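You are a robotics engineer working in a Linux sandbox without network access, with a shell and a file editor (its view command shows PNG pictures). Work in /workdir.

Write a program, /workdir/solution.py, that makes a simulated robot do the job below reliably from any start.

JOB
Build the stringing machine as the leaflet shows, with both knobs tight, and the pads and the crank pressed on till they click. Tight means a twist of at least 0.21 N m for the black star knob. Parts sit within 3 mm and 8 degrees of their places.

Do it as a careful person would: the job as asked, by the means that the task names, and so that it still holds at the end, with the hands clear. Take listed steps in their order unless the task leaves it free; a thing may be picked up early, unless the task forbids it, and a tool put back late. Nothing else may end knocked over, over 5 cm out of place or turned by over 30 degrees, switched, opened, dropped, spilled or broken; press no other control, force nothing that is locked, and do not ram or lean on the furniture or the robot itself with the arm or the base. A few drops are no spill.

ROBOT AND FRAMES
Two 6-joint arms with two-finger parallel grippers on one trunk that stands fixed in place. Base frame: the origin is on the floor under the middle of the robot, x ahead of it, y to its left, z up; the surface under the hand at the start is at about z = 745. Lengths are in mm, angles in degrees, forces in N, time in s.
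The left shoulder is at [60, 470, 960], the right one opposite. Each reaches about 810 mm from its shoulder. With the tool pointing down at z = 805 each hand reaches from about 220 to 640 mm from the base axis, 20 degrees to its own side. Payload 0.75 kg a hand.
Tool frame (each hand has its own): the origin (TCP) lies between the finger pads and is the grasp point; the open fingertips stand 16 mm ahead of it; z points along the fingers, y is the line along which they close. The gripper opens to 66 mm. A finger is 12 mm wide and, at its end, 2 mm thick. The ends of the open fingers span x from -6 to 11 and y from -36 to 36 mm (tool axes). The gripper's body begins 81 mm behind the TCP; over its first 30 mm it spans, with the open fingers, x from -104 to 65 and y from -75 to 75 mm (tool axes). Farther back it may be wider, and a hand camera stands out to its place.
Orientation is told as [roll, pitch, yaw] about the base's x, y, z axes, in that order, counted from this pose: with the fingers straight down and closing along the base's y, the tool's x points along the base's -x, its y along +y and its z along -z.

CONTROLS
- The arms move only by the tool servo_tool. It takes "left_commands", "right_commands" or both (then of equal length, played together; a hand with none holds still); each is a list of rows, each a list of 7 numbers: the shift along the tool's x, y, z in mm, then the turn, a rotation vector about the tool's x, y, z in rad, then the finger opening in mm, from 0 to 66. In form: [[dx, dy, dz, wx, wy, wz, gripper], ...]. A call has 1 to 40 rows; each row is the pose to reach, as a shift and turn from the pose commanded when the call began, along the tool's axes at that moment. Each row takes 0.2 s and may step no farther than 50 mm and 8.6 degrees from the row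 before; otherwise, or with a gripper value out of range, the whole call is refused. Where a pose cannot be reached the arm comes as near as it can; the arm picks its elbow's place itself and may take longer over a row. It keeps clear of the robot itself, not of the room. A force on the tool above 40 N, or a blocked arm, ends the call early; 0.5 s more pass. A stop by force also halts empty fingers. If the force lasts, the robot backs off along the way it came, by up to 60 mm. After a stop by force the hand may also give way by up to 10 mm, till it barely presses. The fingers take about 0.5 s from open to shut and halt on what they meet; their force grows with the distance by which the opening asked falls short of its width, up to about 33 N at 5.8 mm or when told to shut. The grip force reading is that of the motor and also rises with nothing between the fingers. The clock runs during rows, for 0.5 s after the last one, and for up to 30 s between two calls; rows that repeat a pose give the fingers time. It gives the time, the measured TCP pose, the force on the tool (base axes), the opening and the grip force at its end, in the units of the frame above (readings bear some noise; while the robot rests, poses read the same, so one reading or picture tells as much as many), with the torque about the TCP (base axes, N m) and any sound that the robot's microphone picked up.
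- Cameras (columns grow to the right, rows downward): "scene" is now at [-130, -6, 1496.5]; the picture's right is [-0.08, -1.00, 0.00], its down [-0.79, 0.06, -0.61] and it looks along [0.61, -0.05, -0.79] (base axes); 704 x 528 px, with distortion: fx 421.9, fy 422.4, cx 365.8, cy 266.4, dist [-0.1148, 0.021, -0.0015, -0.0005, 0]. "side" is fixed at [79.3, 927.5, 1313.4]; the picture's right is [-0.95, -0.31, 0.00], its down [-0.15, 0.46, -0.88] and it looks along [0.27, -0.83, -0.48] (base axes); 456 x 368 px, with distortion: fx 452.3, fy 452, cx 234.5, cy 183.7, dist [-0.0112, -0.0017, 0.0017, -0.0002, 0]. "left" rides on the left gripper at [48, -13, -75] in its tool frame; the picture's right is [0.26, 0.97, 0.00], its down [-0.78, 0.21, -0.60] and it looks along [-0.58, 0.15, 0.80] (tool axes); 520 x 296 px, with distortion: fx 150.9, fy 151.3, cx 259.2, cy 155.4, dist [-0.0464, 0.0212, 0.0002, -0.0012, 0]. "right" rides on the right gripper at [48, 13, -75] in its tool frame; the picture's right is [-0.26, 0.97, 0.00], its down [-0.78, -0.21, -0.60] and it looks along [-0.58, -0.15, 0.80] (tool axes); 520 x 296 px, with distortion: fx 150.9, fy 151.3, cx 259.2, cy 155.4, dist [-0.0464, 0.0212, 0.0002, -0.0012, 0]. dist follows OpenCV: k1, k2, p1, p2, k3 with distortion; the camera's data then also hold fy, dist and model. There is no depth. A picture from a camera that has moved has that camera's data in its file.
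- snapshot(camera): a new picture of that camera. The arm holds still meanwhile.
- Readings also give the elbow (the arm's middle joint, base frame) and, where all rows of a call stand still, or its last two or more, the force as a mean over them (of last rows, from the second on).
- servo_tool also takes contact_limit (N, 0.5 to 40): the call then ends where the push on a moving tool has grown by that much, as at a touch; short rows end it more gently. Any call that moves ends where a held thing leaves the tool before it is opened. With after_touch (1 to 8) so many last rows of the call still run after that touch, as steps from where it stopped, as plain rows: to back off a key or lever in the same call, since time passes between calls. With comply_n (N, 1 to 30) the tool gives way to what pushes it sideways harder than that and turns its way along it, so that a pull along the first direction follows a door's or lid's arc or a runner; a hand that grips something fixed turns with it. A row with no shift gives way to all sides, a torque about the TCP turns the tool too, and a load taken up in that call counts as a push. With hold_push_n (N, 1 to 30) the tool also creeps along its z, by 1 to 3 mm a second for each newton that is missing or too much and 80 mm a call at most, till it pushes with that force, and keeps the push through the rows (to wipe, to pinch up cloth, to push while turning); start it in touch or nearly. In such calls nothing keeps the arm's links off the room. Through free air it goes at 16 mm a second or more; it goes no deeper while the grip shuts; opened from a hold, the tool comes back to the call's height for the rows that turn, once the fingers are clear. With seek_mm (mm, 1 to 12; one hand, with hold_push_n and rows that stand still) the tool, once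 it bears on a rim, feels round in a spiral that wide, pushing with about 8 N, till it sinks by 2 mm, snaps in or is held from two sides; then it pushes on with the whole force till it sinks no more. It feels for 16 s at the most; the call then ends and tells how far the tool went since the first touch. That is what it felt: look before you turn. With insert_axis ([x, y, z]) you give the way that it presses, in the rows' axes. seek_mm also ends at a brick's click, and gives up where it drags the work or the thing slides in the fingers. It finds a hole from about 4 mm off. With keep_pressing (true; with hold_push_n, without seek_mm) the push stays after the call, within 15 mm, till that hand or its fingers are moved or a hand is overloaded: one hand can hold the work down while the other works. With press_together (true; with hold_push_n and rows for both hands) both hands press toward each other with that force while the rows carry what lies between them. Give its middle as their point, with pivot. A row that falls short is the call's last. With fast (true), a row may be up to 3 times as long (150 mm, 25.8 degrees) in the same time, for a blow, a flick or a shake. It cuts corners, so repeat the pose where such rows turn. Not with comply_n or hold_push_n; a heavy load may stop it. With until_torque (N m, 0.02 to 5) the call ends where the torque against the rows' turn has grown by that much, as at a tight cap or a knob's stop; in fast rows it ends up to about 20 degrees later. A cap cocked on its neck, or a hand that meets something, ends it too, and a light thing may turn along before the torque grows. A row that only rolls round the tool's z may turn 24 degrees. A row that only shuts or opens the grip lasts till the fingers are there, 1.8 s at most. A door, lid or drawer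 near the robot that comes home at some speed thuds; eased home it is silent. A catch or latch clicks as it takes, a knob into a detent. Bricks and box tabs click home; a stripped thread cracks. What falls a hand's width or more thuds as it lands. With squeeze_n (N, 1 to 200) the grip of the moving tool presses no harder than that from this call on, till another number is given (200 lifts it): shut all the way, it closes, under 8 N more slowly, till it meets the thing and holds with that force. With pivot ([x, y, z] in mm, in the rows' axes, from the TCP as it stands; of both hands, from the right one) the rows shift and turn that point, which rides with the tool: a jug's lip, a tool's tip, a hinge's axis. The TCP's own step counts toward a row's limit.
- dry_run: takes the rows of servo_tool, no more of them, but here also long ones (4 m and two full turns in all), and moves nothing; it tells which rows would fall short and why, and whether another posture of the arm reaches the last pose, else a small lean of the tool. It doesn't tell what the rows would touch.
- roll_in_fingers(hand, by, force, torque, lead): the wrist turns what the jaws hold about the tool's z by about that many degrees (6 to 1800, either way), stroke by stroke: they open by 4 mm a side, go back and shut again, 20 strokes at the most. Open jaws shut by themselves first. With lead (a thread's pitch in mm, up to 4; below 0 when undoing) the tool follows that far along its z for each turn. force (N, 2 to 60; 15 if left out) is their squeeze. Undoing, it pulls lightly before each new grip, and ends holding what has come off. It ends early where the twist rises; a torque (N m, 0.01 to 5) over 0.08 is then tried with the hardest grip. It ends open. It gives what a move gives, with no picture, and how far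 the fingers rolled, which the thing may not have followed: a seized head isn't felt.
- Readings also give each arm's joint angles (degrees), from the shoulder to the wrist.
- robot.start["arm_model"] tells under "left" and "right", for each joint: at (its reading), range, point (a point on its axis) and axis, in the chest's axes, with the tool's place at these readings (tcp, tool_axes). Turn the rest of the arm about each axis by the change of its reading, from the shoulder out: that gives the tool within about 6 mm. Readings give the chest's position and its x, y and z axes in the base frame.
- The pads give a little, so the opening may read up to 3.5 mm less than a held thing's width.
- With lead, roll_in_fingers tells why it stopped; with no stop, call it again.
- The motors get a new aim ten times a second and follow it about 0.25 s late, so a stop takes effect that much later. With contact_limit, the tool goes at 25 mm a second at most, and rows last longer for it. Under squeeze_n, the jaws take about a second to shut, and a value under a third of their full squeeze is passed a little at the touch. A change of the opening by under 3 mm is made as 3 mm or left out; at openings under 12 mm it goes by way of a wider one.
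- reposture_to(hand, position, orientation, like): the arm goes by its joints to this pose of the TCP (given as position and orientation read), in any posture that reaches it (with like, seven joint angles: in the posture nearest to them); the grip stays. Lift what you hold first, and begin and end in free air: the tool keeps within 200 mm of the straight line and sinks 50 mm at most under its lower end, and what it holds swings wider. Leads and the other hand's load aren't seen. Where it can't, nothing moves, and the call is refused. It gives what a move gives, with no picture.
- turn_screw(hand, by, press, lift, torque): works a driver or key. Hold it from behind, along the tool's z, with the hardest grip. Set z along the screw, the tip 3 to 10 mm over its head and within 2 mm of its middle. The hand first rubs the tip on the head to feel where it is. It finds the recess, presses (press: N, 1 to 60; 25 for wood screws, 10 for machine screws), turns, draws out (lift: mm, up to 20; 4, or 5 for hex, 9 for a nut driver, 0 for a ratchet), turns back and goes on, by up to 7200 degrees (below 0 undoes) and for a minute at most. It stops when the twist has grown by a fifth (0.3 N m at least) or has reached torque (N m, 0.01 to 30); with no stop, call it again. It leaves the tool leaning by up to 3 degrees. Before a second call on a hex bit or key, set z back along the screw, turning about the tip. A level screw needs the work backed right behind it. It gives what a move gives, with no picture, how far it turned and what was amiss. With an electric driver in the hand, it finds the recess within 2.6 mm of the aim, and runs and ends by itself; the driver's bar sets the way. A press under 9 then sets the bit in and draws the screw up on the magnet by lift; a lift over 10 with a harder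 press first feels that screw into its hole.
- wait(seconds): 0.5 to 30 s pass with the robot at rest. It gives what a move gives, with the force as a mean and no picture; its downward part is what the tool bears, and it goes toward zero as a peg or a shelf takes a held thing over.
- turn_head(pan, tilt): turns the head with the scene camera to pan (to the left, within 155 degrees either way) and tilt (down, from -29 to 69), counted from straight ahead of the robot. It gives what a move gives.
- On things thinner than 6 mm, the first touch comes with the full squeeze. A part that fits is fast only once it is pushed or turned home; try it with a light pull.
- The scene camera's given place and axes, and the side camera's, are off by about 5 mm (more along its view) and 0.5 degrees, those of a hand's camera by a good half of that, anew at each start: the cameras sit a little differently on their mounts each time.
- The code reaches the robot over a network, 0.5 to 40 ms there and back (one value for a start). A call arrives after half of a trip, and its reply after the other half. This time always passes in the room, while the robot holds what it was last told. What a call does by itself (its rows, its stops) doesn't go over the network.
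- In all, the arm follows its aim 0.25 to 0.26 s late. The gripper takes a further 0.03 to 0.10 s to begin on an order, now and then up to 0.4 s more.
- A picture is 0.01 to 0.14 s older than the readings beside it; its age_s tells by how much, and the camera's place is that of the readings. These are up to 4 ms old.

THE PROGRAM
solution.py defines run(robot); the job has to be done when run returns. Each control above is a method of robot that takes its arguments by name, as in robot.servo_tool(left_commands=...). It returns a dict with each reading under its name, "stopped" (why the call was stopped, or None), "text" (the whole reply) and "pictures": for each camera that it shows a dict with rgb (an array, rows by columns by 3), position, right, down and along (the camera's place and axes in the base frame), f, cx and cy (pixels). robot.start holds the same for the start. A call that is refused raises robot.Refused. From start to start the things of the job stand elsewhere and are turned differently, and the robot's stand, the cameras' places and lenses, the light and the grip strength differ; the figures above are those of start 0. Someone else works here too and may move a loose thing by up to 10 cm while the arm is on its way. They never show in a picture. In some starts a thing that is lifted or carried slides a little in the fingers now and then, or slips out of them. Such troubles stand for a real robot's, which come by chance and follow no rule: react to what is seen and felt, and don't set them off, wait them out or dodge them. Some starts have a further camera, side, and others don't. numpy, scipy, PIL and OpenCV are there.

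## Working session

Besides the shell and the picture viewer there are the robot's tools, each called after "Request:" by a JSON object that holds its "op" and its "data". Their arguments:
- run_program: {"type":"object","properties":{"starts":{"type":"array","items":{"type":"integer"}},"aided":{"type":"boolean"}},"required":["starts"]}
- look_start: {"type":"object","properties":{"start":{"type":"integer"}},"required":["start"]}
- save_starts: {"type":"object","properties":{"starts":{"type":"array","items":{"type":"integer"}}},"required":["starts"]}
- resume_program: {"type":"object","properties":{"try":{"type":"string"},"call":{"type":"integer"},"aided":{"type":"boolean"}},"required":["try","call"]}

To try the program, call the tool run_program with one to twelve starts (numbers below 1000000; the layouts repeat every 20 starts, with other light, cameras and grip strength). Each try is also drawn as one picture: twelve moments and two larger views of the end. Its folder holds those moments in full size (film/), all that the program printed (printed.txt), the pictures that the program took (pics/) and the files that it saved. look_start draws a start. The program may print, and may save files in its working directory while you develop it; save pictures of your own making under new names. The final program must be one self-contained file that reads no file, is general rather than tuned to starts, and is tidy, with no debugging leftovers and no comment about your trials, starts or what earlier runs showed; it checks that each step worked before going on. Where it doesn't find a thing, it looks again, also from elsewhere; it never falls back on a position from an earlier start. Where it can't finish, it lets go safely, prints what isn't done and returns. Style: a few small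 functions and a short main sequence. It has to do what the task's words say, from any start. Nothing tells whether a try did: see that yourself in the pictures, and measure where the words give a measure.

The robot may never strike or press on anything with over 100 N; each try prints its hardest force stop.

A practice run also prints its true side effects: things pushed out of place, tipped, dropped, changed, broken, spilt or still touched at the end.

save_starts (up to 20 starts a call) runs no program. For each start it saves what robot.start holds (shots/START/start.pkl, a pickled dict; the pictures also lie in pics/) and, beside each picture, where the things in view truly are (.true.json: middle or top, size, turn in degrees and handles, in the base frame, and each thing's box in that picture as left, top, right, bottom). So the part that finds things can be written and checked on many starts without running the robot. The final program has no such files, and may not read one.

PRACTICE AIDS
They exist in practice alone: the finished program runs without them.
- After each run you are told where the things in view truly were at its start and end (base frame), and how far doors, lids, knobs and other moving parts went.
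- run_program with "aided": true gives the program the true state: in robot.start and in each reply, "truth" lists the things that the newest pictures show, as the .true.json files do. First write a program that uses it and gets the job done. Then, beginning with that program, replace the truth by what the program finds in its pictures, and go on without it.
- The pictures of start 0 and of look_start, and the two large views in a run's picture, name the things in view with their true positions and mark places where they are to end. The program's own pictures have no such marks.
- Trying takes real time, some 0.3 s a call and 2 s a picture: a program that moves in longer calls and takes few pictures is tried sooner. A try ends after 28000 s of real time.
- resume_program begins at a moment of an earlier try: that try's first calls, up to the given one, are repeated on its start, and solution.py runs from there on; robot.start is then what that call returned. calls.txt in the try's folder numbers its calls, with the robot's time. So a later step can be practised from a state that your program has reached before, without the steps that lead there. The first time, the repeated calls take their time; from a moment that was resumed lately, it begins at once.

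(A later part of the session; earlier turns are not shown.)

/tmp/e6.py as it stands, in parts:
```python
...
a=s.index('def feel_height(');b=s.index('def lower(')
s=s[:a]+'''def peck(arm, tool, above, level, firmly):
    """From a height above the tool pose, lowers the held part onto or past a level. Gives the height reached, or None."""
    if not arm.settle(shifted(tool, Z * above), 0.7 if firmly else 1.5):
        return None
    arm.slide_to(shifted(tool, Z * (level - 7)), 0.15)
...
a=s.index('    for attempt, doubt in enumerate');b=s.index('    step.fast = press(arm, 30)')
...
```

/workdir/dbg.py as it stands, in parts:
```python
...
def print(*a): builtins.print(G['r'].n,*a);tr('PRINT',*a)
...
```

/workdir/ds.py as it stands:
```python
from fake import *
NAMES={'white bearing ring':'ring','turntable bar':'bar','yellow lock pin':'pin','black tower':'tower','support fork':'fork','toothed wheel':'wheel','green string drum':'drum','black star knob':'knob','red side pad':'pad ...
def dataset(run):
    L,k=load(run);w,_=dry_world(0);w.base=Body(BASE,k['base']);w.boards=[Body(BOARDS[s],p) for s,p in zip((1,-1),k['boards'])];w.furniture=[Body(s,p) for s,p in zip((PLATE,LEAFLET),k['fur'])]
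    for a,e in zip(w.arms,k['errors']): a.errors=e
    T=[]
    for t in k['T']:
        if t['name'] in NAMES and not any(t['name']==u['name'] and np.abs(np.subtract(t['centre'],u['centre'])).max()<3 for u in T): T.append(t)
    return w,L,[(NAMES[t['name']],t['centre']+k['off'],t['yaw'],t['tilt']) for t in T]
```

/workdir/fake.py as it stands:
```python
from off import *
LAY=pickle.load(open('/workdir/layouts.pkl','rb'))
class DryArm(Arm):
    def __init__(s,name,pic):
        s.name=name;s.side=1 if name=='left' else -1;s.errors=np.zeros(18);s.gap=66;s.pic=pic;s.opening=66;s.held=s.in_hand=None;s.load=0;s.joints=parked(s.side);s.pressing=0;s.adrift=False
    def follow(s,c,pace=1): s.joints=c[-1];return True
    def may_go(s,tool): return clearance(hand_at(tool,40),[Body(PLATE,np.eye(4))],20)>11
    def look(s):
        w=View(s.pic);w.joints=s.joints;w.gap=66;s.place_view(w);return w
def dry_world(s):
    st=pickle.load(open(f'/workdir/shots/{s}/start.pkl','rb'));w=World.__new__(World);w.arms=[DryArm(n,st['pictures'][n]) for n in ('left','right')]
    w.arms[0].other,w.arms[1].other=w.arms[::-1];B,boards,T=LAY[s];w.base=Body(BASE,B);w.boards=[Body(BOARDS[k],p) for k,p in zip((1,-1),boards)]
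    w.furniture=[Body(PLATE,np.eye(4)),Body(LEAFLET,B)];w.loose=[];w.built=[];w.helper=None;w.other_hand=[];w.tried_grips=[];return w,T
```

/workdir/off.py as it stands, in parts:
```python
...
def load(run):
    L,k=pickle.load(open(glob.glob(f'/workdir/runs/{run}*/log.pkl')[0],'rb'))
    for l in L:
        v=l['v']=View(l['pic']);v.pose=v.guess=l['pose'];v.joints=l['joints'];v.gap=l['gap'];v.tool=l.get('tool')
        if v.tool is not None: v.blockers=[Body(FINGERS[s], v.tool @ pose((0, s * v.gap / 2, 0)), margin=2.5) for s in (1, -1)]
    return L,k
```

Request:
{"op": "run_program", "data": {"starts": [129,130,131,132,133,134,135,136,137,138,144], "aided": true}}

```text
start 129: the program ran to its end; ended at 3031 s after 1064 calls; force stops 0; side effects: none; picture: runs/056_start129/film.png
truly, at the start (base frame, mm): white bearing ring middle [460.0, 416.0, 760.0], turned 72.0 degrees; turntable bar middle [345.0, 8.0, 786.0], turned -96.0 degrees; yellow lock pin middle [414.0, 268.0, 755.0], turned 7.0 degrees; black tower middle [297.0, 464.0, 776.0], turned 99.0 degrees; support fork middle [613.0, 380.0, 765.0], turned 51.0 degrees; black tower middle [461.0, -403.0, 776.0], turned 15.0 degrees; support fork middle [569.0, -302.0, 765.0], turned -178.0 degrees; toothed wheel middle [369.0, -296.0, 759.0], turned -176.0 degrees; green string drum middle [436.0, -274.0, 771.0], turned 90.0 degrees; black star knob middle [295.0, 403.0, 765.0], turned 168.0 degrees; red side pad middle [380.0, 362.0, 764.0], turned -152.0 degrees; red side pad middle [457.0, 344.0, 764.0], turned 139.0 degrees; black star knob middle [441.0, -345.0, 765.0], turned 90.0 degrees; red side pad middle [287.0, -315.0, 764.0], turned -37.0 degrees; red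 side pad middle [347.0, -466.0, 755.0], turned 92.0 degrees; winding crank middle [374.0, -379.0, 774.0], turned -90.0 degrees
truly, at the end (base frame, mm): white bearing ring middle [487.0, 75.0, 785.0], turned 38.0 degrees; turntable bar middle [486.0, 75.0, 832.0], turned -90.0 degrees; yellow lock pin middle [487.0, 15.0, 804.0], turned -178.0 degrees; black tower middle [487.0, 225.0, 827.0], turned 90.0 degrees; support fork middle [487.0, 216.0, 861.0], turned -90.0 degrees; black tower middle [486.0, -74.0, 827.0], turned -90.0 degrees; support fork middle [486.0, -65.0, 861.0], turned 90.0 degrees; toothed wheel middle [486.0, -163.0, 829.0], turned -145.0 degrees; green string drum middle [486.0, -163.0, 851.0], turned 106.0 degrees; black star knob middle [487.0, 225.0, 871.0], turned 120.0 degrees; red side pad middle [557.0, 183.0, 870.0], turned -106.0 degrees; red side pad middle [417.0, 183.0, 870.0], turned 119.0 degrees; black star knob middle [486.0, -75.0, 871.0], turned 59.0 degrees; red side pad middle [556.0, -32.0, 870.0], turned -93.0 degrees; red side pad middle [416.0, -32.0, 870.0], turned 75.0 degrees; winding crank middle [486.0, -187.0, 889.0], turned -90.0 degrees
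98 trying again: the bar slipped out of the left hand
311 trying again: the fork slipped out of the right hand
352 trying again: the fork slipped out of the right hand
387 trying again: the fork slipped out of the right hand
934 trying again: the wheel slipped out of the right hand
1064 the stringing machine is built
calls 1064 robot 3031 s real 2292 s MB 454

start 130: the program ran to its end; ended at 3090 s after 1226 calls; force stops 0; side effects: none; picture: runs/056_start130/film.png
truly, at the start (base frame, mm): white bearing ring middle [349.0, 379.0, 759.0], turned 9.0 degrees; turntable bar middle [256.0, -141.0, 786.0], turned -83.0 degrees; yellow lock pin middle [241.0, 287.0, 775.0], turned 154.0 degrees; black tower middle [417.0, 366.0, 776.0], turned -172.0 degrees; support fork middle [574.0, 233.0, 764.0], turned 94.0 degrees; black tower middle [400.0, -518.0, 776.0], turned 92.0 degrees; support fork middle [558.0, -487.0, 765.0], turned -100.0 degrees; toothed wheel middle [290.0, -384.0, 759.0], turned 92.0 degrees; green string drum middle [385.0, -380.0, 771.0], turned 92.0 degrees; black star knob middle [257.0, 340.0, 765.0], turned 179.0 degrees; red side pad middle [301.0, 152.0, 754.0], turned 2.0 degrees; red side pad middle [313.0, 293.0, 764.0], turned 111.0 degrees; black star knob middle [392.0, -451.0, 765.0], turned 92.0 degrees; red side pad middle [236.0, -385.0, 764.0], turned 34.0 degrees; red side pad middle [257.0, -544.0, 764.0], turned -135.0 degrees; winding crank middle [336.0, -495.0, 764.0], turned 84.0 degrees
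truly, at the end (base frame, mm): white bearing ring middle [437.0, -24.0, 785.0], turned 147.0 degrees; turntable bar middle [437.0, -24.0, 832.0], turned -90.0 degrees; yellow lock pin middle [436.0, -85.0, 804.0], turned -61.0 degrees; black tower middle [437.0, 125.0, 827.0], turned 180.0 degrees; support fork middle [438.0, 117.0, 861.0], turned -90.0 degrees; black tower middle [436.0, -174.0, 827.0], turned 90.0 degrees; support fork middle [437.0, -165.0, 861.0], turned 90.0 degrees; toothed wheel middle [436.0, -261.0, 829.0], turned 104.0 degrees; green string drum middle [436.0, -261.0, 851.0], turned 146.0 degrees; black star knob middle [437.0, 126.0, 871.0], turned -117.0 degrees; red side pad middle [368.0, 83.0, 870.0], turned 121.0 degrees; red side pad middle [508.0, 84.0, 870.0], turned -131.0 degrees; black star knob middle [437.0, -174.0, 871.0], turned 65.0 degrees; red side pad middle [508.0, -132.0, 870.0], turned -91.0 degrees; red side pad middle [368.0, -131.0, 870.0], turned 127.0 degrees; winding crank middle [436.0, -286.0, 889.0], turned -90.0 degrees
118 trying again: the bar slipped out of the right hand
266 trying again: the tower slipped out of the right hand
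366 trying again: the fork slipped out of the right hand
728 trying again: the fingers closed to 0 mm on the pad
1116 trying again: the drum slipped out of the right hand
1226 the stringing machine is built
calls 1226 robot 3090 s real 2278 s MB 432

start 131: the program ran to its end; ended at 3259 s after 1185 calls; force stops 0; side effects: none; picture: runs/056_start131/film.png
truly, at the start (base frame, mm): white bearing ring middle [485.0, 331.0, 760.0], turned 151.0 degrees; turntable bar middle [381.0, 66.0, 786.0], turned -105.0 degrees; yellow lock pin middle [375.0, 353.0, 775.0], turned 135.0 degrees; black tower middle [448.0, 415.0, 776.0], turned -3.0 degrees; support fork middle [673.0, 414.0, 765.0], turned 120.0 degrees; black tower middle [490.0, -428.0, 776.0], turned 86.0 degrees; support fork middle [653.0, -375.0, 765.0], turned 64.0 degrees; toothed wheel middle [407.0, -308.0, 759.0], turned 84.0 degrees; green string drum middle [490.0, -289.0, 771.0], turned 86.0 degrees; black star knob middle [391.0, 274.0, 757.0], turned -92.0 degrees; red side pad middle [516.0, 426.0, 764.0], turned -162.0 degrees; red side pad middle [334.0, 443.0, 764.0], turned -30.0 degrees; black star knob middle [490.0, -360.0, 765.0], turned 86.0 degrees; red side pad middle [356.0, -421.0, 764.0], turned 86.0 degrees; red side pad middle [310.0, -280.0, 754.0], turned 83.0 degrees; winding crank middle [421.0, -390.0, 774.0], turned -94.0 degrees
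truly, at the end (base frame, mm): white bearing ring middle [536.0, 75.0, 785.0], turned -114.0 degrees; turntable bar middle [537.0, 75.0, 832.0], turned -90.0 degrees; yellow lock pin middle [536.0, 15.0, 804.0], turned -73.0 degrees; black tower middle [537.0, 225.0, 827.0], turned 90.0 degrees; support fork middle [537.0, 216.0, 861.0], turned -90.0 degrees; black tower middle [537.0, -75.0, 827.0], turned 180.0 degrees; support fork middle [537.0, -66.0, 861.0], turned 90.0 degrees; toothed wheel middle [536.0, -162.0, 829.0], turned -52.0 degrees; green string drum middle [536.0, -162.0, 851.0], turned -99.0 degrees; black star knob middle [537.0, 225.0, 871.0], turned -177.0 degrees; red side pad middle [468.0, 182.0, 870.0], turned 169.0 degrees; red side pad middle [608.0, 182.0, 870.0], turned -135.0 degrees; black star knob middle [536.0, -75.0, 871.0], turned -4.0 degrees; red side pad middle [467.0, -33.0, 870.0], turned 49.0 degrees; red side pad middle [607.0, -33.0, 870.0], turned -31.0 degrees; winding crank middle [536.0, -187.0, 889.0], turned -90.0 degrees
230 trying again: the tower slipped out of the left hand
1051 trying again: the drum slipped out of the right hand
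1100 trying again: the crank slipped out of the right hand
1123 trying again: the crank slipped out of the right hand
1185 the stringing machine is built
calls 1185 robot 3259 s real 2461 s MB 458

start 132: the program ran to its end; ended at 3497 s after 1240 calls; force stops 0; side effects: none; picture: runs/056_start132/film.png
truly, at the start (base frame, mm): white bearing ring middle [402.0, 203.0, 760.0], turned -149.0 degrees; turntable bar middle [314.0, -144.0, 786.0], turned -85.0 degrees; yellow lock pin middle [487.0, 234.0, 775.0], turned 81.0 degrees; black tower middle [398.0, 395.0, 772.0], turned -83.0 degrees; support fork middle [648.0, 294.0, 761.0], turned 61.0 degrees; black tower middle [446.0, -513.0, 776.0], turned 90.0 degrees; support fork middle [598.0, -522.0, 765.0], turned -25.0 degrees; toothed wheel middle [341.0, -374.0, 759.0], turned 90.0 degrees; green string drum middle [436.0, -374.0, 771.0], turned 90.0 degrees; black star knob middle [288.0, 192.0, 765.0], turned -78.0 degrees; red side pad middle [325.0, 252.0, 764.0], turned 121.0 degrees; red side pad middle [300.0, 344.0, 764.0], turned -127.0 degrees; black star knob middle [466.0, -447.0, 765.0], turned 60.0 degrees; red side pad middle [302.0, -566.0, 755.0], turned -140.0 degrees; red side pad middle [390.0, -323.0, 755.0], turned -82.0 degrees; winding crank middle [328.0, -468.0, 764.0], turned 35.0 degrees
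truly, at the end (base frame, mm): white bearing ring middle [486.0, -25.0, 785.0], turned -36.0 degrees; turntable bar middle [486.0, -25.0, 832.0], turned 89.0 degrees; yellow lock pin middle [486.0, -85.0, 804.0], turned 105.0 degrees; black tower middle [487.0, 125.0, 827.0], turned 179.0 degrees; support fork middle [487.0, 115.0, 861.0], turned -90.0 degrees; black tower middle [485.0, -175.0, 827.0], turned 89.0 degrees; support fork middle [485.0, -166.0, 861.0], turned 89.0 degrees; toothed wheel middle [485.0, -262.0, 829.0], turned 62.0 degrees; green string drum middle [486.0, -262.0, 851.0], turned 104.0 degrees; black star knob middle [487.0, 125.0, 871.0], turned 64.0 degrees; red side pad middle [417.0, 82.0, 870.0], turned -121.0 degrees; red side pad middle [557.0, 82.0, 870.0], turned -2.0 degrees; black star knob middle [484.0, -175.0, 871.0], turned 62.0 degrees; red side pad middle [416.0, -132.0, 870.0], turned -158.0 degrees; red side pad middle [556.0, -134.0, 870.0], turned 45.0 degrees; winding crank middle [486.0, -286.0, 889.0], turned -90.0 degrees
75 trying again: the ring slipped out of the left hand
389 trying again: the fork slipped out of the right hand
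444 trying again: the fork slipped out of the right hand
1039 trying again: the wheel slipped out of the right hand
1070 trying again: the wheel slipped out of the right hand
1148 trying again: the crank slipped out of the right hand
1240 the stringing machine is built
calls 1240 robot 3497 s real 2583 s MB 450

start 133: the program ran to its end; ended at 3345 s after 1286 calls; force stops 0; side effects: none; picture: runs/056_start133/film.png
truly, at the start (base frame, mm): white bearing ring middle [302.0, 381.0, 759.0], turned 6.0 degrees; turntable bar middle [239.0, -32.0, 786.0], turned 100.0 degrees; yellow lock pin middle [378.0, 340.0, 775.0], turned -11.0 degrees; black tower middle [207.0, 206.0, 772.0], turned 173.0 degrees; support fork middle [558.0, 262.0, 765.0], turned 110.0 degrees; black tower middle [394.0, -451.0, 776.0], turned 56.0 degrees; support fork middle [560.0, -502.0, 765.0], turned -99.0 degrees; toothed wheel middle [279.0, -381.0, 759.0], turned -54.0 degrees; green string drum middle [386.0, -374.0, 771.0], turned 90.0 degrees; black star knob middle [421.0, 286.0, 765.0], turned 64.0 degrees; red side pad middle [260.0, 255.0, 764.0], turned -45.0 degrees; red side pad middle [340.0, 315.0, 764.0], turned 10.0 degrees; black star knob middle [473.0, -387.0, 765.0], turned 161.0 degrees; red side pad middle [230.0, -561.0, 755.0], turned 148.0 degrees; red side pad middle [430.0, -313.0, 758.0], turned -90.0 degrees; winding crank middle [324.0, -479.0, 774.0], turned -90.0 degrees
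truly, at the end (base frame, mm): white bearing ring middle [436.0, -24.0, 785.0], turned -140.0 degrees; turntable bar middle [437.0, -24.0, 832.0], turned 90.0 degrees; yellow lock pin middle [437.0, -85.0, 804.0], turned 1.0 degrees; black tower middle [438.0, 125.0, 827.0], turned -90.0 degrees; support fork middle [438.0, 117.0, 861.0], turned -90.0 degrees; black tower middle [436.0, -174.0, 827.0], turned -90.0 degrees; support fork middle [436.0, -166.0, 861.0], turned 89.0 degrees; toothed wheel middle [435.0, -262.0, 829.0], turned -3.0 degrees; green string drum middle [436.0, -262.0, 851.0], turned 99.0 degrees; black star knob middle [438.0, 126.0, 871.0], turned 63.0 degrees; red side pad middle [368.0, 83.0, 870.0], turned 77.0 degrees; red side pad middle [508.0, 83.0, 870.0], turned 140.0 degrees; black star knob middle [436.0, -174.0, 871.0], turned 123.0 degrees; red side pad middle [367.0, -132.0, 870.0], turned 29.0 degrees; red side pad middle [507.0, -133.0, 870.0], turned -91.0 degrees; winding crank middle [436.0, -287.0, 889.0], turned -90.0 degrees
156 trying again: the ring doesn't go down
340 trying again: the tower slipped out of the right hand
1069 trying again: the wheel slipped out of the right hand
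1101 trying again: the wheel slipped out of the right hand
1193 trying again: the crank slipped out of the right hand
1220 trying again: the crank slipped out of the right hand
1286 the stringing machine is built
calls 1286 robot 3345 s real 2456 s MB 461

start 134: the program ran to its end; ended at 3579 s after 1311 calls; force stops 0; side effects: none; picture: runs/056_start134/film.png
truly, at the start (base frame, mm): white bearing ring middle [469.0, 192.0, 760.0], turned 158.0 degrees; turntable bar middle [338.0, -109.0, 786.0], turned 100.0 degrees; yellow lock pin middle [396.0, 316.0, 775.0], turned -127.0 degrees; black tower middle [292.0, 325.0, 776.0], turned 90.0 degrees; support fork middle [626.0, 330.0, 764.0], turned -66.0 degrees; black tower middle [460.0, -561.0, 776.0], turned 33.0 degrees; support fork middle [601.0, -483.0, 765.0], turned -85.0 degrees; toothed wheel middle [333.0, -422.0, 759.0], turned 91.0 degrees; green string drum middle [428.0, -419.0, 771.0], turned 91.0 degrees; black star knob middle [465.0, 313.0, 765.0], turned -138.0 degrees; red side pad middle [407.0, 251.0, 764.0], turned -141.0 degrees; red side pad middle [302.0, 186.0, 764.0], turned 128.0 degrees; black star knob middle [449.0, -504.0, 765.0], turned -174.0 degrees; red side pad middle [394.0, -616.0, 755.0], turned -16.0 degrees; red side pad middle [279.0, -575.0, 764.0], turned 119.0 degrees; winding crank middle [337.0, -503.0, 764.0], turned -106.0 degrees
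truly, at the end (base frame, mm): white bearing ring middle [487.0, -75.0, 785.0], turned 80.0 degrees; turntable bar middle [487.0, -74.0, 832.0], turned 90.0 degrees; yellow lock pin middle [486.0, -135.0, 804.0], turned 91.0 degrees; black tower middle [488.0, 75.0, 827.0], turned 180.0 degrees; support fork middle [488.0, 67.0, 861.0], turned -91.0 degrees; black tower middle [486.0, -225.0, 827.0], turned 89.0 degrees; support fork middle [486.0, -216.0, 861.0], turned 89.0 degrees; toothed wheel middle [487.0, -312.0, 829.0], turned 151.0 degrees; green string drum middle [486.0, -312.0, 851.0], turned 138.0 degrees; black star knob middle [488.0, 76.0, 871.0], turned 168.0 degrees; red side pad middle [558.0, 33.0, 870.0], turned 85.0 degrees; red side pad middle [418.0, 35.0, 870.0], turned -175.0 degrees; black star knob middle [486.0, -224.0, 871.0], turned -175.0 degrees; red side pad middle [417.0, -181.0, 870.0], turned -18.0 degrees; red side pad middle [557.0, -184.0, 870.0], turned -101.0 degrees; winding crank middle [486.0, -337.0, 889.0], turned -89.0 degrees
861 trying again: the pad slipped out of the left hand
943 trying again: the wheel slipped out of the right hand
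969 trying again: the fingers didn't get down to the wheel
994 trying again: the wheel slipped out of the right hand
1025 trying again: the wheel slipped out of the right hand
1078 trying again: the drum slipped out of the right hand
1132 trying again: the crank slipped out of the right hand
1169 trying again: the crank slipped out of the right hand
1219 trying again: the crank is no longer where it was
1311 the stringing machine is built
calls 1311 robot 3579 s real 2642 s MB 461

start 135: the program ran to its end; ended at 3345 s after 1266 calls; force stops 0; side effects: none; picture: runs/056_start135/film.png
truly, at the start (base frame, mm): white bearing ring middle [479.0, 376.0, 760.0], turned 138.0 degrees; turntable bar middle [330.0, 30.0, 786.0], turned -92.0 degrees; yellow lock pin middle [382.0, 450.0, 775.0], turned -72.0 degrees; black tower middle [447.0, 488.0, 776.0], turned 46.0 degrees; support fork middle [652.0, 408.0, 764.0], turned 91.0 degrees; black tower middle [469.0, -302.0, 776.0], turned -84.0 degrees; support fork middle [611.0, -250.0, 765.0], turned 66.0 degrees; toothed wheel middle [365.0, -236.0, 759.0], turned 90.0 degrees; green string drum middle [460.0, -236.0, 771.0], turned 90.0 degrees; black star knob middle [327.0, 452.0, 765.0], turned 154.0 degrees; red side pad middle [400.0, 400.0, 764.0], turned 0.0 degrees; red side pad middle [275.0, 520.0, 754.0], turned 94.0 degrees; black star knob middle [536.0, -373.0, 765.0], turned 14.0 degrees; red side pad middle [285.0, -370.0, 754.0], turned 84.0 degrees; red side pad middle [288.0, -268.0, 754.0], turned -86.0 degrees; winding crank middle [416.0, -373.0, 764.0], turned 70.0 degrees
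truly, at the end (base frame, mm): white bearing ring middle [486.0, 125.0, 785.0], turned 105.0 degrees; turntable bar middle [486.0, 125.0, 832.0], turned -90.0 degrees; yellow lock pin middle [486.0, 65.0, 804.0], turned 159.0 degrees; black tower middle [487.0, 275.0, 827.0], turned 91.0 degrees; support fork middle [487.0, 266.0, 861.0], turned -90.0 degrees; black tower middle [486.0, -25.0, 827.0], turned -180.0 degrees; support fork middle [486.0, -16.0, 861.0], turned 90.0 degrees; toothed wheel middle [485.0, -112.0, 829.0], turned -26.0 degrees; green string drum middle [486.0, -112.0, 851.0], turned -26.0 degrees; black star knob middle [486.0, 275.0, 871.0], turned 124.0 degrees; red side pad middle [417.0, 233.0, 870.0], turned -64.0 degrees; red side pad middle [557.0, 233.0, 870.0], turned 105.0 degrees; black star knob middle [487.0, -25.0, 871.0], turned 62.0 degrees; red side pad middle [416.0, 17.0, 870.0], turned 75.0 degrees; red side pad middle [556.0, 17.0, 870.0], turned 88.0 degrees; winding crank middle [486.0, -136.0, 889.0], turned -90.0 degrees
111 trying again: the bar slipped out of the left hand
197 trying again: the tower slipped out of the left hand
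1155 trying again: the crank slipped out of the right hand
1266 the stringing machine is built
calls 1266 robot 3345 s real 2507 s MB 463

start 136: the program ran to its end; ended at 807 s after 380 calls; force stops 1, the hardest at 40 N; side effects: sm table is still touched; sm table does not stay where it was left; picture: runs/056_start136/film.png
truly, at the start (base frame, mm): white bearing ring middle [358.0, 191.0, 760.0], turned 46.0 degrees; turntable bar middle [246.0, -67.0, 786.0], turned -94.0 degrees; yellow lock pin middle [238.0, 234.0, 775.0], turned -86.0 degrees; black tower middle [247.0, 289.0, 776.0], turned 20.0 degrees; support fork middle [524.0, 262.0, 765.0], turned 118.0 degrees; black tower middle [417.0, -509.0, 776.0], turned 88.0 degrees; support fork middle [557.0, -522.0, 765.0], turned -50.0 degrees; toothed wheel middle [316.0, -367.0, 759.0], turned 88.0 degrees; green string drum middle [411.0, -370.0, 771.0], turned 88.0 degrees; black star knob middle [367.0, 265.0, 765.0], turned -112.0 degrees; red side pad middle [472.0, 404.0, 755.0], turned -111.0 degrees; red side pad middle [335.0, 334.0, 764.0], turned -75.0 degrees; black star knob middle [414.0, -441.0, 765.0], turned 88.0 degrees; red side pad middle [353.0, -311.0, 754.0], turned 178.0 degrees; red side pad middle [261.0, -564.0, 754.0], turned -7.0 degrees; winding crank middle [330.0, -485.0, 764.0], turned 84.0 degrees
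truly, at the end (base frame, mm): white bearing ring middle [436.0, -26.0, 785.0], turned -152.0 degrees; turntable bar middle [246.0, -72.0, 820.0], turned -95.0 degrees; yellow lock pin middle [238.0, 234.0, 775.0], turned -86.0 degrees; black tower middle [247.0, 289.0, 776.0], turned 20.0 degrees; support fork middle [524.0, 262.0, 765.0], turned 118.0 degrees; black tower middle [417.0, -509.0, 776.0], turned 88.0 degrees; support fork middle [557.0, -522.0, 765.0], turned -50.0 degrees; toothed wheel middle [316.0, -367.0, 759.0], turned 88.0 degrees; green string drum middle [411.0, -370.0, 771.0], turned 88.0 degrees; black star knob middle [367.0, 265.0, 765.0], turned -112.0 degrees; red side pad middle [472.0, 404.0, 755.0], turned -111.0 degrees; red side pad middle [335.0, 334.0, 764.0], turned -75.0 degrees; black star knob middle [414.0, -441.0, 765.0], turned 88.0 degrees; red side pad middle [353.0, -311.0, 754.0], turned 178.0 degrees; red side pad middle [261.0, -564.0, 754.0], turned -7.0 degrees; winding crank middle [330.0, -485.0, 764.0], turned 84.0 degrees
72 trying again: the ring slipped out of the left hand
95 trying again: the ring slipped out of the left hand
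317 trying again: the bar doesn't go down
320 trying again: the bar has shifted too far in the hand
324 trying again: the bar has shifted too far in the hand
328 trying again: the bar has shifted too far in the hand
332 trying again: the bar has shifted too far in the hand
336 trying again: the bar has shifted too far in the hand
340 trying again: the bar has shifted too far in the hand
344 trying again: the bar has shifted too far in the hand
348 trying again: the bar has shifted too far in the hand
352 trying again: the bar has shifted too far in the hand
356 trying again: the bar has shifted too far in the hand
360 trying again: the bar has shifted too far in the hand
364 trying again: the bar has shifted too far in the hand
368 trying again: the bar has shifted too far in the hand
372 trying again: the bar has shifted too far in the hand
376 trying again: the bar has shifted too far in the hand
380 trying again: the bar has shifted too far in the hand
380 not done: bar, pin, tower, tower, fork, fork, knob, knob, pad, pad, pad, pad, wheel, drum, crank
calls 380 robot 807 s real 640 s MB 424

start 137: the program ran to its end; ended at 3434 s after 1204 calls; force stops 0; side effects: none; picture: runs/056_start137/film.png
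truly, at the start (base frame, mm): white bearing ring middle [474.0, 244.0, 760.0], turned 74.0 degrees; turntable bar middle [327.0, -81.0, 786.0], turned -83.0 degrees; yellow lock pin middle [403.0, 275.0, 775.0], turned 178.0 degrees; black tower middle [418.0, 447.0, 772.0], turned 73.0 degrees; support fork middle [646.0, 380.0, 761.0], turned -119.0 degrees; black tower middle [453.0, -487.0, 776.0], turned 87.0 degrees; support fork middle [611.0, -453.0, 765.0], turned 65.0 degrees; toothed wheel middle [341.0, -347.0, 759.0], turned 12.0 degrees; green string drum middle [445.0, -342.0, 771.0], turned 83.0 degrees; black star knob middle [299.0, 284.0, 765.0], turned -173.0 degrees; red side pad middle [324.0, 434.0, 755.0], turned 23.0 degrees; red side pad middle [272.0, 434.0, 754.0], turned -139.0 degrees; black star knob middle [470.0, -416.0, 765.0], turned 14.0 degrees; red side pad middle [353.0, -525.0, 754.0], turned -175.0 degrees; red side pad middle [261.0, -340.0, 754.0], turned 89.0 degrees; winding crank middle [371.0, -439.0, 774.0], turned -97.0 degrees
truly, at the end (base frame, mm): white bearing ring middle [487.0, 25.0, 785.0], turned 97.0 degrees; turntable bar middle [487.0, 26.0, 832.0], turned -90.0 degrees; yellow lock pin middle [487.0, -35.0, 804.0], turned -29.0 degrees; black tower middle [487.0, 176.0, 827.0], turned 90.0 degrees; support fork middle [487.0, 167.0, 861.0], turned -90.0 degrees; black tower middle [486.0, -125.0, 827.0], turned -1.0 degrees; support fork middle [486.0, -116.0, 861.0], turned 89.0 degrees; toothed wheel middle [486.0, -212.0, 829.0], turned 49.0 degrees; green string drum middle [485.0, -212.0, 851.0], turned 95.0 degrees; black star knob middle [488.0, 176.0, 871.0], turned -178.0 degrees;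 red side pad middle [417.0, 134.0, 870.0], turned -164.0 degrees; red side pad middle [557.0, 133.0, 870.0], turned 17.0 degrees; black star knob middle [486.0, -124.0, 871.0], turned 62.0 degrees; red side pad middle [416.0, -82.0, 870.0], turned -40.0 degrees; red side pad middle [556.0, -84.0, 870.0], turned 77.0 degrees; winding crank middle [486.0, -236.0, 889.0], turned -90.0 degrees
98 trying again: the bar slipped out of the right hand
256 trying again: the tower is no longer where it was
413 trying again: the fork slipped out of the right hand
1068 trying again: the wheel slipped out of the right hand
1204 the stringing machine is built
calls 1204 robot 3434 s real 2511 s MB 454

start 138: the program ran to its end; ended at 2960 s after 1055 calls; force stops 1, the hardest at 40 N; side effects: none; picture: runs/056_start138/film.png
truly, at the start (base frame, mm): white bearing ring middle [463.0, 257.0, 760.0], turned 92.0 degrees; turntable bar middle [347.0, -5.0, 786.0], turned 78.0 degrees; yellow lock pin middle [487.0, 315.0, 775.0], turned -158.0 degrees; black tower middle [290.0, 237.0, 773.0], turned -43.0 degrees; support fork middle [661.0, 390.0, 761.0], turned -137.0 degrees; black tower middle [440.0, -474.0, 776.0], turned 169.0 degrees; support fork middle [541.0, -445.0, 765.0], turned -9.0 degrees; toothed wheel middle [338.0, -365.0, 759.0], turned 174.0 degrees; green string drum middle [414.0, -348.0, 771.0], turned 96.0 degrees; black star knob middle [475.0, 376.0, 765.0], turned -21.0 degrees; red side pad middle [402.0, 369.0, 764.0], turned -73.0 degrees; red side pad middle [365.0, 297.0, 764.0], turned 160.0 degrees; black star knob middle [430.0, -398.0, 765.0], turned 177.0 degrees; red side pad middle [305.0, -502.0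, 764.0], turned 96.0 degrees; red side pad middle [273.0, -295.0, 755.0], turned -26.0 degrees; winding crank middle [364.0, -459.0, 774.0], turned -84.0 degrees
truly, at the end (base frame, mm): white bearing ring middle [486.0, 25.0, 785.0], turned 24.0 degrees; turntable bar middle [487.0, 25.0, 832.0], turned 90.0 degrees; yellow lock pin middle [486.0, -35.0, 804.0], turned 134.0 degrees; black tower middle [487.0, 174.0, 827.0], turned 90.0 degrees; support fork middle [487.0, 166.0, 861.0], turned -90.0 degrees; black tower middle [486.0, -125.0, 827.0], turned 90.0 degrees; support fork middle [486.0, -116.0, 861.0], turned 90.0 degrees; toothed wheel middle [485.0, -212.0, 829.0], turned -108.0 degrees; green string drum middle [485.0, -212.0, 851.0], turned 109.0 degrees; black star knob middle [488.0, 175.0, 871.0], turned -59.0 degrees; red side pad middle [558.0, 133.0, 870.0], turned 60.0 degrees; red side pad middle [418.0, 132.0, 870.0], turned -102.0 degrees; black star knob middle [486.0, -125.0, 871.0], turned 121.0 degrees; red side pad middle [416.0, -82.0, 870.0], turned 29.0 degrees; red side pad middle [556.0, -83.0, 870.0], turned -171.0 degrees; winding crank middle [486.0, -236.0, 889.0], turned -90.0 degrees
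841 trying again: the wheel slipped out of the right hand
863 trying again: the wheel slipped out of the right hand
888 trying again: the wheel slipped out of the right hand
964 trying again: the crank slipped out of the right hand
1055 the stringing machine is built
calls 1055 robot 2960 s real 2180 s MB 459

start 144: the program ran to its end; ended at 5080 s after 1775 calls; force stops 0; side effects: none; picture: runs/056_start144/film.png
truly, at the start (base frame, mm): white bearing ring middle [370.0, 141.0, 757.0], turned -6.0 degrees; turntable bar middle [442.0, -166.0, 786.0], turned 75.0 degrees; yellow lock pin middle [500.0, 289.0, 775.0], turned 88.0 degrees; black tower middle [569.0, 318.0, 776.0], turned 107.0 degrees; support fork middle [656.0, 195.0, 765.0], turned 178.0 degrees; black tower middle [523.0, -568.0, 776.0], turned 86.0 degrees; support fork middle [683.0, -527.0, 765.0], turned -120.0 degrees; toothed wheel middle [427.0, -423.0, 759.0], turned 86.0 degrees; green string drum middle [522.0, -428.0, 771.0], turned 86.0 degrees; black star knob middle [458.0, 220.0, 765.0], turned 0.0 degrees; red side pad middle [383.0, 302.0, 764.0], turned 16.0 degrees; red side pad middle [415.0, 220.0, 764.0], turned 57.0 degrees; black star knob middle [484.0, -507.0, 765.0], turned 27.0 degrees; red side pad middle [387.0, -513.0, 764.0], turned -89.0 degrees; red side pad middle [391.0, -473.0, 764.0], turned -14.0 degrees; winding crank middle [440.0, -590.0, 762.0], turned 101.0 degrees
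truly, at the end (base frame, mm): white bearing ring middle [587.0, -75.0, 785.0], turned -65.0 degrees; turntable bar middle [587.0, -75.0, 832.0], turned -90.0 degrees; yellow lock pin middle [586.0, -135.0, 804.0], turned 159.0 degrees; black tower middle [588.0, 75.0, 827.0], turned 90.0 degrees; support fork middle [588.0, 66.0, 861.0], turned -90.0 degrees; black tower middle [586.0, -224.0, 827.0], turned 180.0 degrees; support fork middle [586.0, -215.0, 861.0], turned 90.0 degrees; toothed wheel middle [586.0, -312.0, 829.0], turned 78.0 degrees; green string drum middle [586.0, -311.0, 851.0], turned 101.0 degrees; black star knob middle [587.0, 75.0, 871.0], turned 64.0 degrees; red side pad middle [658.0, 33.0, 870.0], turned 115.0 degrees; red side pad middle [518.0, 33.0, 870.0], turned -3.0 degrees; black star knob middle [586.0, -225.0, 871.0], turned 65.0 degrees; red side pad middle [517.0, -182.0, 870.0], turned -2.0 degrees; red side pad middle [657.0, -183.0, 870.0], turned -135.0 degrees; winding crank middle [586.0, -336.0, 889.0], turned -90.0 degrees
104 trying again: the bar slipped out of the right hand
137 trying again: the bar slipped out of the right hand
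171 trying again: the bar slipped out of the right hand
334 trying again: the tower is stuck
378 trying again: the tower slipped out of the left hand
414 trying again: the tower slipped out of the left hand
451 trying again: the tower slipped out of the left hand
490 trying again: the tower slipped out of the left hand
559 trying again: the tower slipped out of the right hand
687 trying again: the fork slipped out of the right hand
712 trying again: the fork slipped out of the right hand
1395 trying again: the fingers didn't get down to the wheel
1421 trying again: the wheel slipped out of the right hand
1495 trying again: the crank slipped out of the right hand
1528 trying again: the crank slipped out of the right hand
1561 trying again: the crank slipped out of the right hand
1591 trying again: the crank slipped out of the right hand
1775 the stringing machine is built
calls 1775 robot 5080 s real 3203 s MB 449
```

```bash
cd /workdir && awk '/===== bar/{p=1} p' runs/056_start136/trace.txt | cut -c1-175 | head -34; echo; grep -E "gauge knob|tighten|stop [0-9]+ \(" runs/056_start134/trace.txt | cut -c1-130; echo; grep -B3 -A2 "tower is stuck" runs/056_start144/trace.txt | cut -c1-150; grep -h check_base runs/056*/trace.txt | awk '{print $4}' | sort | uniq -c
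```

```text
138/449 ===== bar
152/449    > every row is in reach
153/449    > every row is in reach
162/478 take bar left True merit 0.74 lean 9 open 66 gap 47.9 [240. -57. 786.]
170/495   peck moved [ 0.4 -0.3 -1.5]/1 T[-4.4 -2.4 -0. ] y-60 t0 bar 0.0 lean 9 set [ 0.4 -0.5] end [ 0.1 -0.6] lv 22 1.1
179/508   peck moved [-0.3  0.9 -1. ]/3 T[-3.3 -2.7 -0.4] y-60 t4 bar 0.0 lean 12 set [ 0.3 -0.9] end [ 1.  -2.5] lv 24 1.6
190/524   peck moved [-0.2  0.8 -1.1]/2 T[-2.7 -3.  -0.7] y-60 t2 bar 0.0 lean 12 set [-0.  -0.6] end [ 1.3 -2.1] lv 26 2.6
198/536   peck moved [-0.3  0.8 -1.2]/3 T[-3.  -2.8  0.2] y-60 t3 bar 0.0 lean 12 set [ 1.2 -1. ] end [ 2.2 -2.6] lv 28 1.8
206/547   peck moved [ 0.4 -0.  -1.9]/3 T[-4.1 -1.2  0.3] y-60 t4 bar 0.0 lean 13 set [ 0.7 -1.5] end [ 0.5 -1.4] lv 29 -6.1
207/550  lower False [ 1.9 -2.4 16.9  1.5  1.2 -0.6] F[ 8.4 -8.9  9.6]
212/556    > stop 5 (left hand): the force on the tool passed its limit at 40 N (the readings are from after the stop); 
221/571   settle failed [-0.   0.  -4.   7.6  5.6 -0.1]
221/571   peck moved [-1.   2.  -2.1]/13 T[-3.3 -2.  -0.3] y-61 t13 bar 0.0 lean 22 set [-0.  0.] end [-0.  0.] lv 21 None
228/580   peck moved [-1.4  2.5 -1.7]/13 T[-3.2 -3.3  0. ] y-60 t9 bar 0.0 lean 22 set [ 1.4 -2.5] end [ 1.9 -2.6] lv 22 1.1
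239/597   peck moved [-1.4  2.5 -1.7]/13 T[-2.8 -3.5 -0.4] y-60 t8 bar 0.0 lean 22 set [ 2.3 -2.3] end [ 3.8 -4.8] lv 23 3.0
246/607   peck moved [-0.8  1.7 -2.4]/13 T[-4.7 -1.6 -0.4] y-60 t7 bar 0.0 lean 22 set [ 2.  -1.8] end [ 4.7 -5.4] lv 26 -0.3
255/621   peck moved [-0.7  1.6 -2.5]/13 T[-4.6 -1.6  0.6] y-60 t7 bar 0.0 lean 22 set [ 2.1 -1.9] end [ 1.2 -2.5] lv 26 -2.6
262/632   peck moved [-0.7  1.6 -2.5]/13 T[-4.  -1.1  0.9] y-60 t7 bar 0.0 lean 22 set [ 1.7 -2.1] end [ 3.1 -1.5] lv 26 -3.0
269/643   peck moved [-1.4  2.5 -1.8]/13 T[-3.8 -3.3 -0.8] y-60 t6 bar 0.0 lean 22 set [ 1.7 -1.1] end [ 3.6 -4.4] lv 26 0.0
277/656   peck moved [-1.3  2.4 -1.8]/13 T[-4.1 -3.3 -0.6] y-60 t5 bar 0.0 lean 22 set [ 1.4 -1.7] end [ 0.3 -1. ] lv 26 -3.1
284/667   peck moved [-1.3  2.4 -1.8]/13 T[-2.8 -3.  -0.5] y-60 t5 bar 0.0 lean 22 set [ 0.8 -1.3] end [-0.5 -1.4] lv 26 -1.8
292/680   peck moved [-0.7  1.5 -2.5]/13 T[-4.7 -1.5  0.6] y-60 t4 bar 0.0 lean 22 set [ 1.2 -1.3] end [ 0.8 -1.3] lv 26 -0.6
299/691   peck moved [-1.2  2.3 -1.9]/13 T[-3.1 -2.7 -0.7] y-60 t3 bar 0.0 lean 22 set [ 0.2 -0.5] end [ 0.4 -1.4] lv 26 -2.1
305/700   peck moved [-1.3  1.8 -0.1]/10 T[ 0.4 -7.3 -3.5] y-60 t12 bar 0.0 lean 20 set [ 0.4 -0.4] end [ 0.5 -1.7] lv 28 -6.5
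306/702  lower False [ 0.8 -1.2 11.7 -0.6 -0.3 -0.3] F[-3.   4.8 12.1]
314/714   peck moved [-1.3  1.6 -0.4]/9 T[ 0.  -6.2 -2.6] y-60 t10 bar 0.0 lean 18 set [-0.  -0.6] end [-0.7 -0.3] lv 24 -4.6
315/716  lower False [-0.1  0.1 14.7  0.3 -0.1 -0.1] F[-5.6  5.  15. ]
317/720 PRINT trying again: the bar doesn't go down
320/732 PRINT trying again: the bar has shifted too far in the hand
324/737 PRINT trying again: the bar has shifted too far in the hand
328/742 PRINT trying again: the bar has shifted too far in the hand
332/747 PRINT trying again: the bar has shifted too far in the hand
336/752 PRINT trying again: the bar has shifted too far in the hand
340/757 PRINT trying again: the bar has shifted too far in the hand

200/596    > the right : [-0.6, -0.3, -52.7] stop 3 (right hand): sank; 
245/719    > the left : [1.0, 0.9, -6.1] stop 3 (left hand): sank; 
386/1085 gauge knob 7.1 [-0.4 -0.1  7.1 -0.   0.   1.3] m 0.59 T[-4.1 -0.2  1. ] y-152 t0
546/1473    > stop 10 (left hand): the torque grew by the amount asked; 
554/1481  tighten True h 0.0 M 0.63 gap 27.1 angle 63
565/1504 gauge knob -0.8 [-0.5 -0.  -0.  -0.  -0.  17.6] m 0.65 T[-5.5  0.1  1.1] y165 t0
609/1628 gauge knob 7.4 [ 0.2 -0.6  7.4  0.   0.   0. ] m 0.55 T[-6.7  0.2  0.7] y-152 t0
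666/1877    > stop 30 (right hand): the torque grew by the amount asked; 
675/1886  tighten True h 0.5 M 0.64 gap 27.1 angle 187
687/1914 gauge knob 0.3 [-0.1  0.   0.   0.   0.  34.3] m 0.63 T[-7.   0.6  1.1] y-179 t0

321/1080 ===== tower
326/1096   bear right 18.0 F[-7.8 -5.5 23.8]
334/1114 DROP tower [584.9 315.6 808.7] gap 39.2
334/1114 PRINT trying again: the tower is stuck
346/1138 put moved [ 0.6 -0.3 -9.3]/1 T[  0.1   0.4 -15.6] y90 t0 bar -0.4 [556.  259.1 754. ] [0. 0. 1.]
353/1171 check_base moved 0.0 [25, 30]
     65 0.0
```

```bash
cd /workdir && cat > t42.py <<'EOF'
import glob,re,pickle,numpy as np,collections
D=collections.defaultdict(list)
for r in sorted(glob.glob('runs/04[89]_*')+glob.glob('runs/05[1235-9]_*')+glob.glob('runs/06*')):
    try: T=open(r+'/trace.txt').read()
    except OSError: continue
    if '===== bar' not in T: continue
    seg=T.split('===== bar')[1].split('=====')[0];s=int(r.split('start')[1])
    arms=''.join(a[0].upper() for a in re.findall(r'take bar (\w+) True',seg))
    b=pickle.load(open(glob.glob(r+'/state_*.pkl')[0],'rb'))['base']
    reach=np.hypot(b[0,3]-60,b[1,3]-(470 if arms[-1]=='L' else -470))
    D[s%20].append('%d:%s r%.0f p%d%s'%(s,arms,reach,seg.count('peck'),'F'*seg.count('lower False')))
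for k in sorted(D): print(k,'  '.join(D[k]))
EOF
python3 t42.py; cat t10.py | head -40; grep -n "def " fake.py
```

```text
0 80:L r539 p1  100:L r544 p2  120:L r557 p1
1 81:L r616 p2  101:L r611 p2  121:L r611 p3
2 82:R r640 p1  122:R r653 p1
3 63:L r534 p2  83:L r566 p6  103:L r544 p1  123:LLL r546 p2
4 64:R r661 p1  84:R r660 p1  104:R r656 p1  124:R r663 p1  144:R r666 p1
5 65:R r542 p1  85:R r545 p1  105:R r548 p1  125:R r542 p1
6 66:LLLLLLLL r622 p128  66:L r622 p8  86:L r617 p9F  126:L r617 p2
7 67:L r582 p2  87:L r585 p2  127:L r581 p1
8 68:LLLLLLLLLLLLLL r546 p27  88:L r540 p2  128:LL r553 p1
9 69:L r576 p1  89:L r576 p2  129:LL r586 p1
10 70:R r583 p1  70:R r585 p1  90:R r584 p1  130:R r573 p1
11 71:LLL r611 p36FFF  91:L r611 p12  111:L r609 p1  131:L r621 p6
12 72:R r606 p1  92:R r606 p1  132:R r620 p1
13 73:R r570 p1  93:R r579 p2  133:R r583 p1
14 74:R r584 p1  94:R r582 p2  134:R r578 p1
15 75:L r547 p1  95:L r553 p1  135:L r556 p1
16 76:L r633 p1  76:R r574 p1  96:R r575 p1  136:L r613 p18FFF
17 77:LLLLLLLLLLLLLL r620 p0  77:R r652 p1  97:R r667 p1  137:R r655 p1
18 78:L r623 p6  98:L r609 p12FF  138:L r627 p1
19 79:R r588 p2  99:R r583 p1  119:R r586 p1
from ds import *
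import sys,os
def truth_parts(w,T):
    out=[]
    for t in T:
        if t['name'] not in NAMES: continue
        k=KINDS[NAMES[t['name']]];c=np.array(t['centre'],float)
        if any(p.kind is k and np.linalg.norm(p.middle()-c)<5 for p in out): continue
        R=spin(Z*t['yaw']*DEG)
        if t['tilt']>45: R=R@(k.rests[1] if k.name=='crank' else spin(Z*np.pi/2)@k.rests[1])
        p=Part(k,laid(k.shape,R,0));p.pose=shifted(p.pose,c*[1,1,0]);L=leanings(w,k.shape,p.pose);p.pose=min(L[:3],key=lambda a:abs(carry(a,k.shape.middle)[2]-c[2]));out.append(p)
    return out+[Part(KINDS['holder'],w.boards[0].pose@flat(-105,-65,9))]
def lean(t): return int(np.degrees(np.arccos(np.clip(-t[2,2],-1,1))))
if __name__=='__main__':
 for s in map(int,sys.argv[1:]):
    w,T=dry_world(s);w.loose=truth_parts(w,T);w.base.pose=shifted(w.base.pose,np.array(eval(os.environ.get("SH","0,0,0"))));o='';t0=time.time()
    for st in leaflet():
        seat=st.seat(w);side=st.side(w);beside=[];h=''
        if side:
            hold=holding_pose(w,w.arms[int(side>0)],seat[:3,3])
            if hold is None: h='NOH'
            else:
                beside=hand_at(hold,0)
                if lean(hold)>35: h='h%d'%lean(hold)
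        part=max((p for p in w.loose if p.kind is st.kind),key=lambda p:p.middle()[1]*side)
        goal=Station(w,part,seat,st.entries[0]+22,False,side,beside,swings=range(-30,31,10) if st.kind.name=='bar' else (0,));cost,legs=next_leg(w,part,goal)
        o+=' %s%s'%(st.kind.name[:3],'%.0f'%cost)
        if st.kind.name=='bar': o+=str([(round(wrapped(yaw_of(inverse(seat)@t.poses[t.choice(a,g)[1]]),np.pi)/DEG),round(w.arms[a].joints_to(t.tools[t.choice(a,g)[1:]])[2]/DEG),round(w.arms[a].joints_to(f.tools[f.choice(a,g)[1:]])[2]/DEG),lean(t.tools[t.choice(a,g)[1:]]),float(part.kind.grips.costs[g])) for f,t,a,g in legs])
        if cost>18: o+='('+','.join('%s%d>%d'%('LR'[a],lean(f.tools[f.choice(a,g)[1:]]),lean(t.tools[t.choice(a,g)[1:]])) for f,t,a,g in legs)+')'
        w.loose.remove(part);o+=h
        part.pose=seat;st.part=part;w.built.append(part)
        if st.kind.name=='knob':
            try: k=plan_strokes(w,w.arms[int(side<0)],part,seat,beside);o+='[%d,%d]'%(k.span,lean(k.grip))
            except Setback: o+='[NOSTROKE]'
    print(s,'%.0fs'%(time.time()-t0),o,flush=True)
4:    def __init__(s,name,pic):
6:    def follow(s,c,pace=1): s.joints=c[-1];return True
7:    def may_go(s,tool): return clearance(hand_at(tool,40),[Body(PLATE,np.eye(4))],20)>11
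8:    def look(s):
10:def dry_world(s):
```

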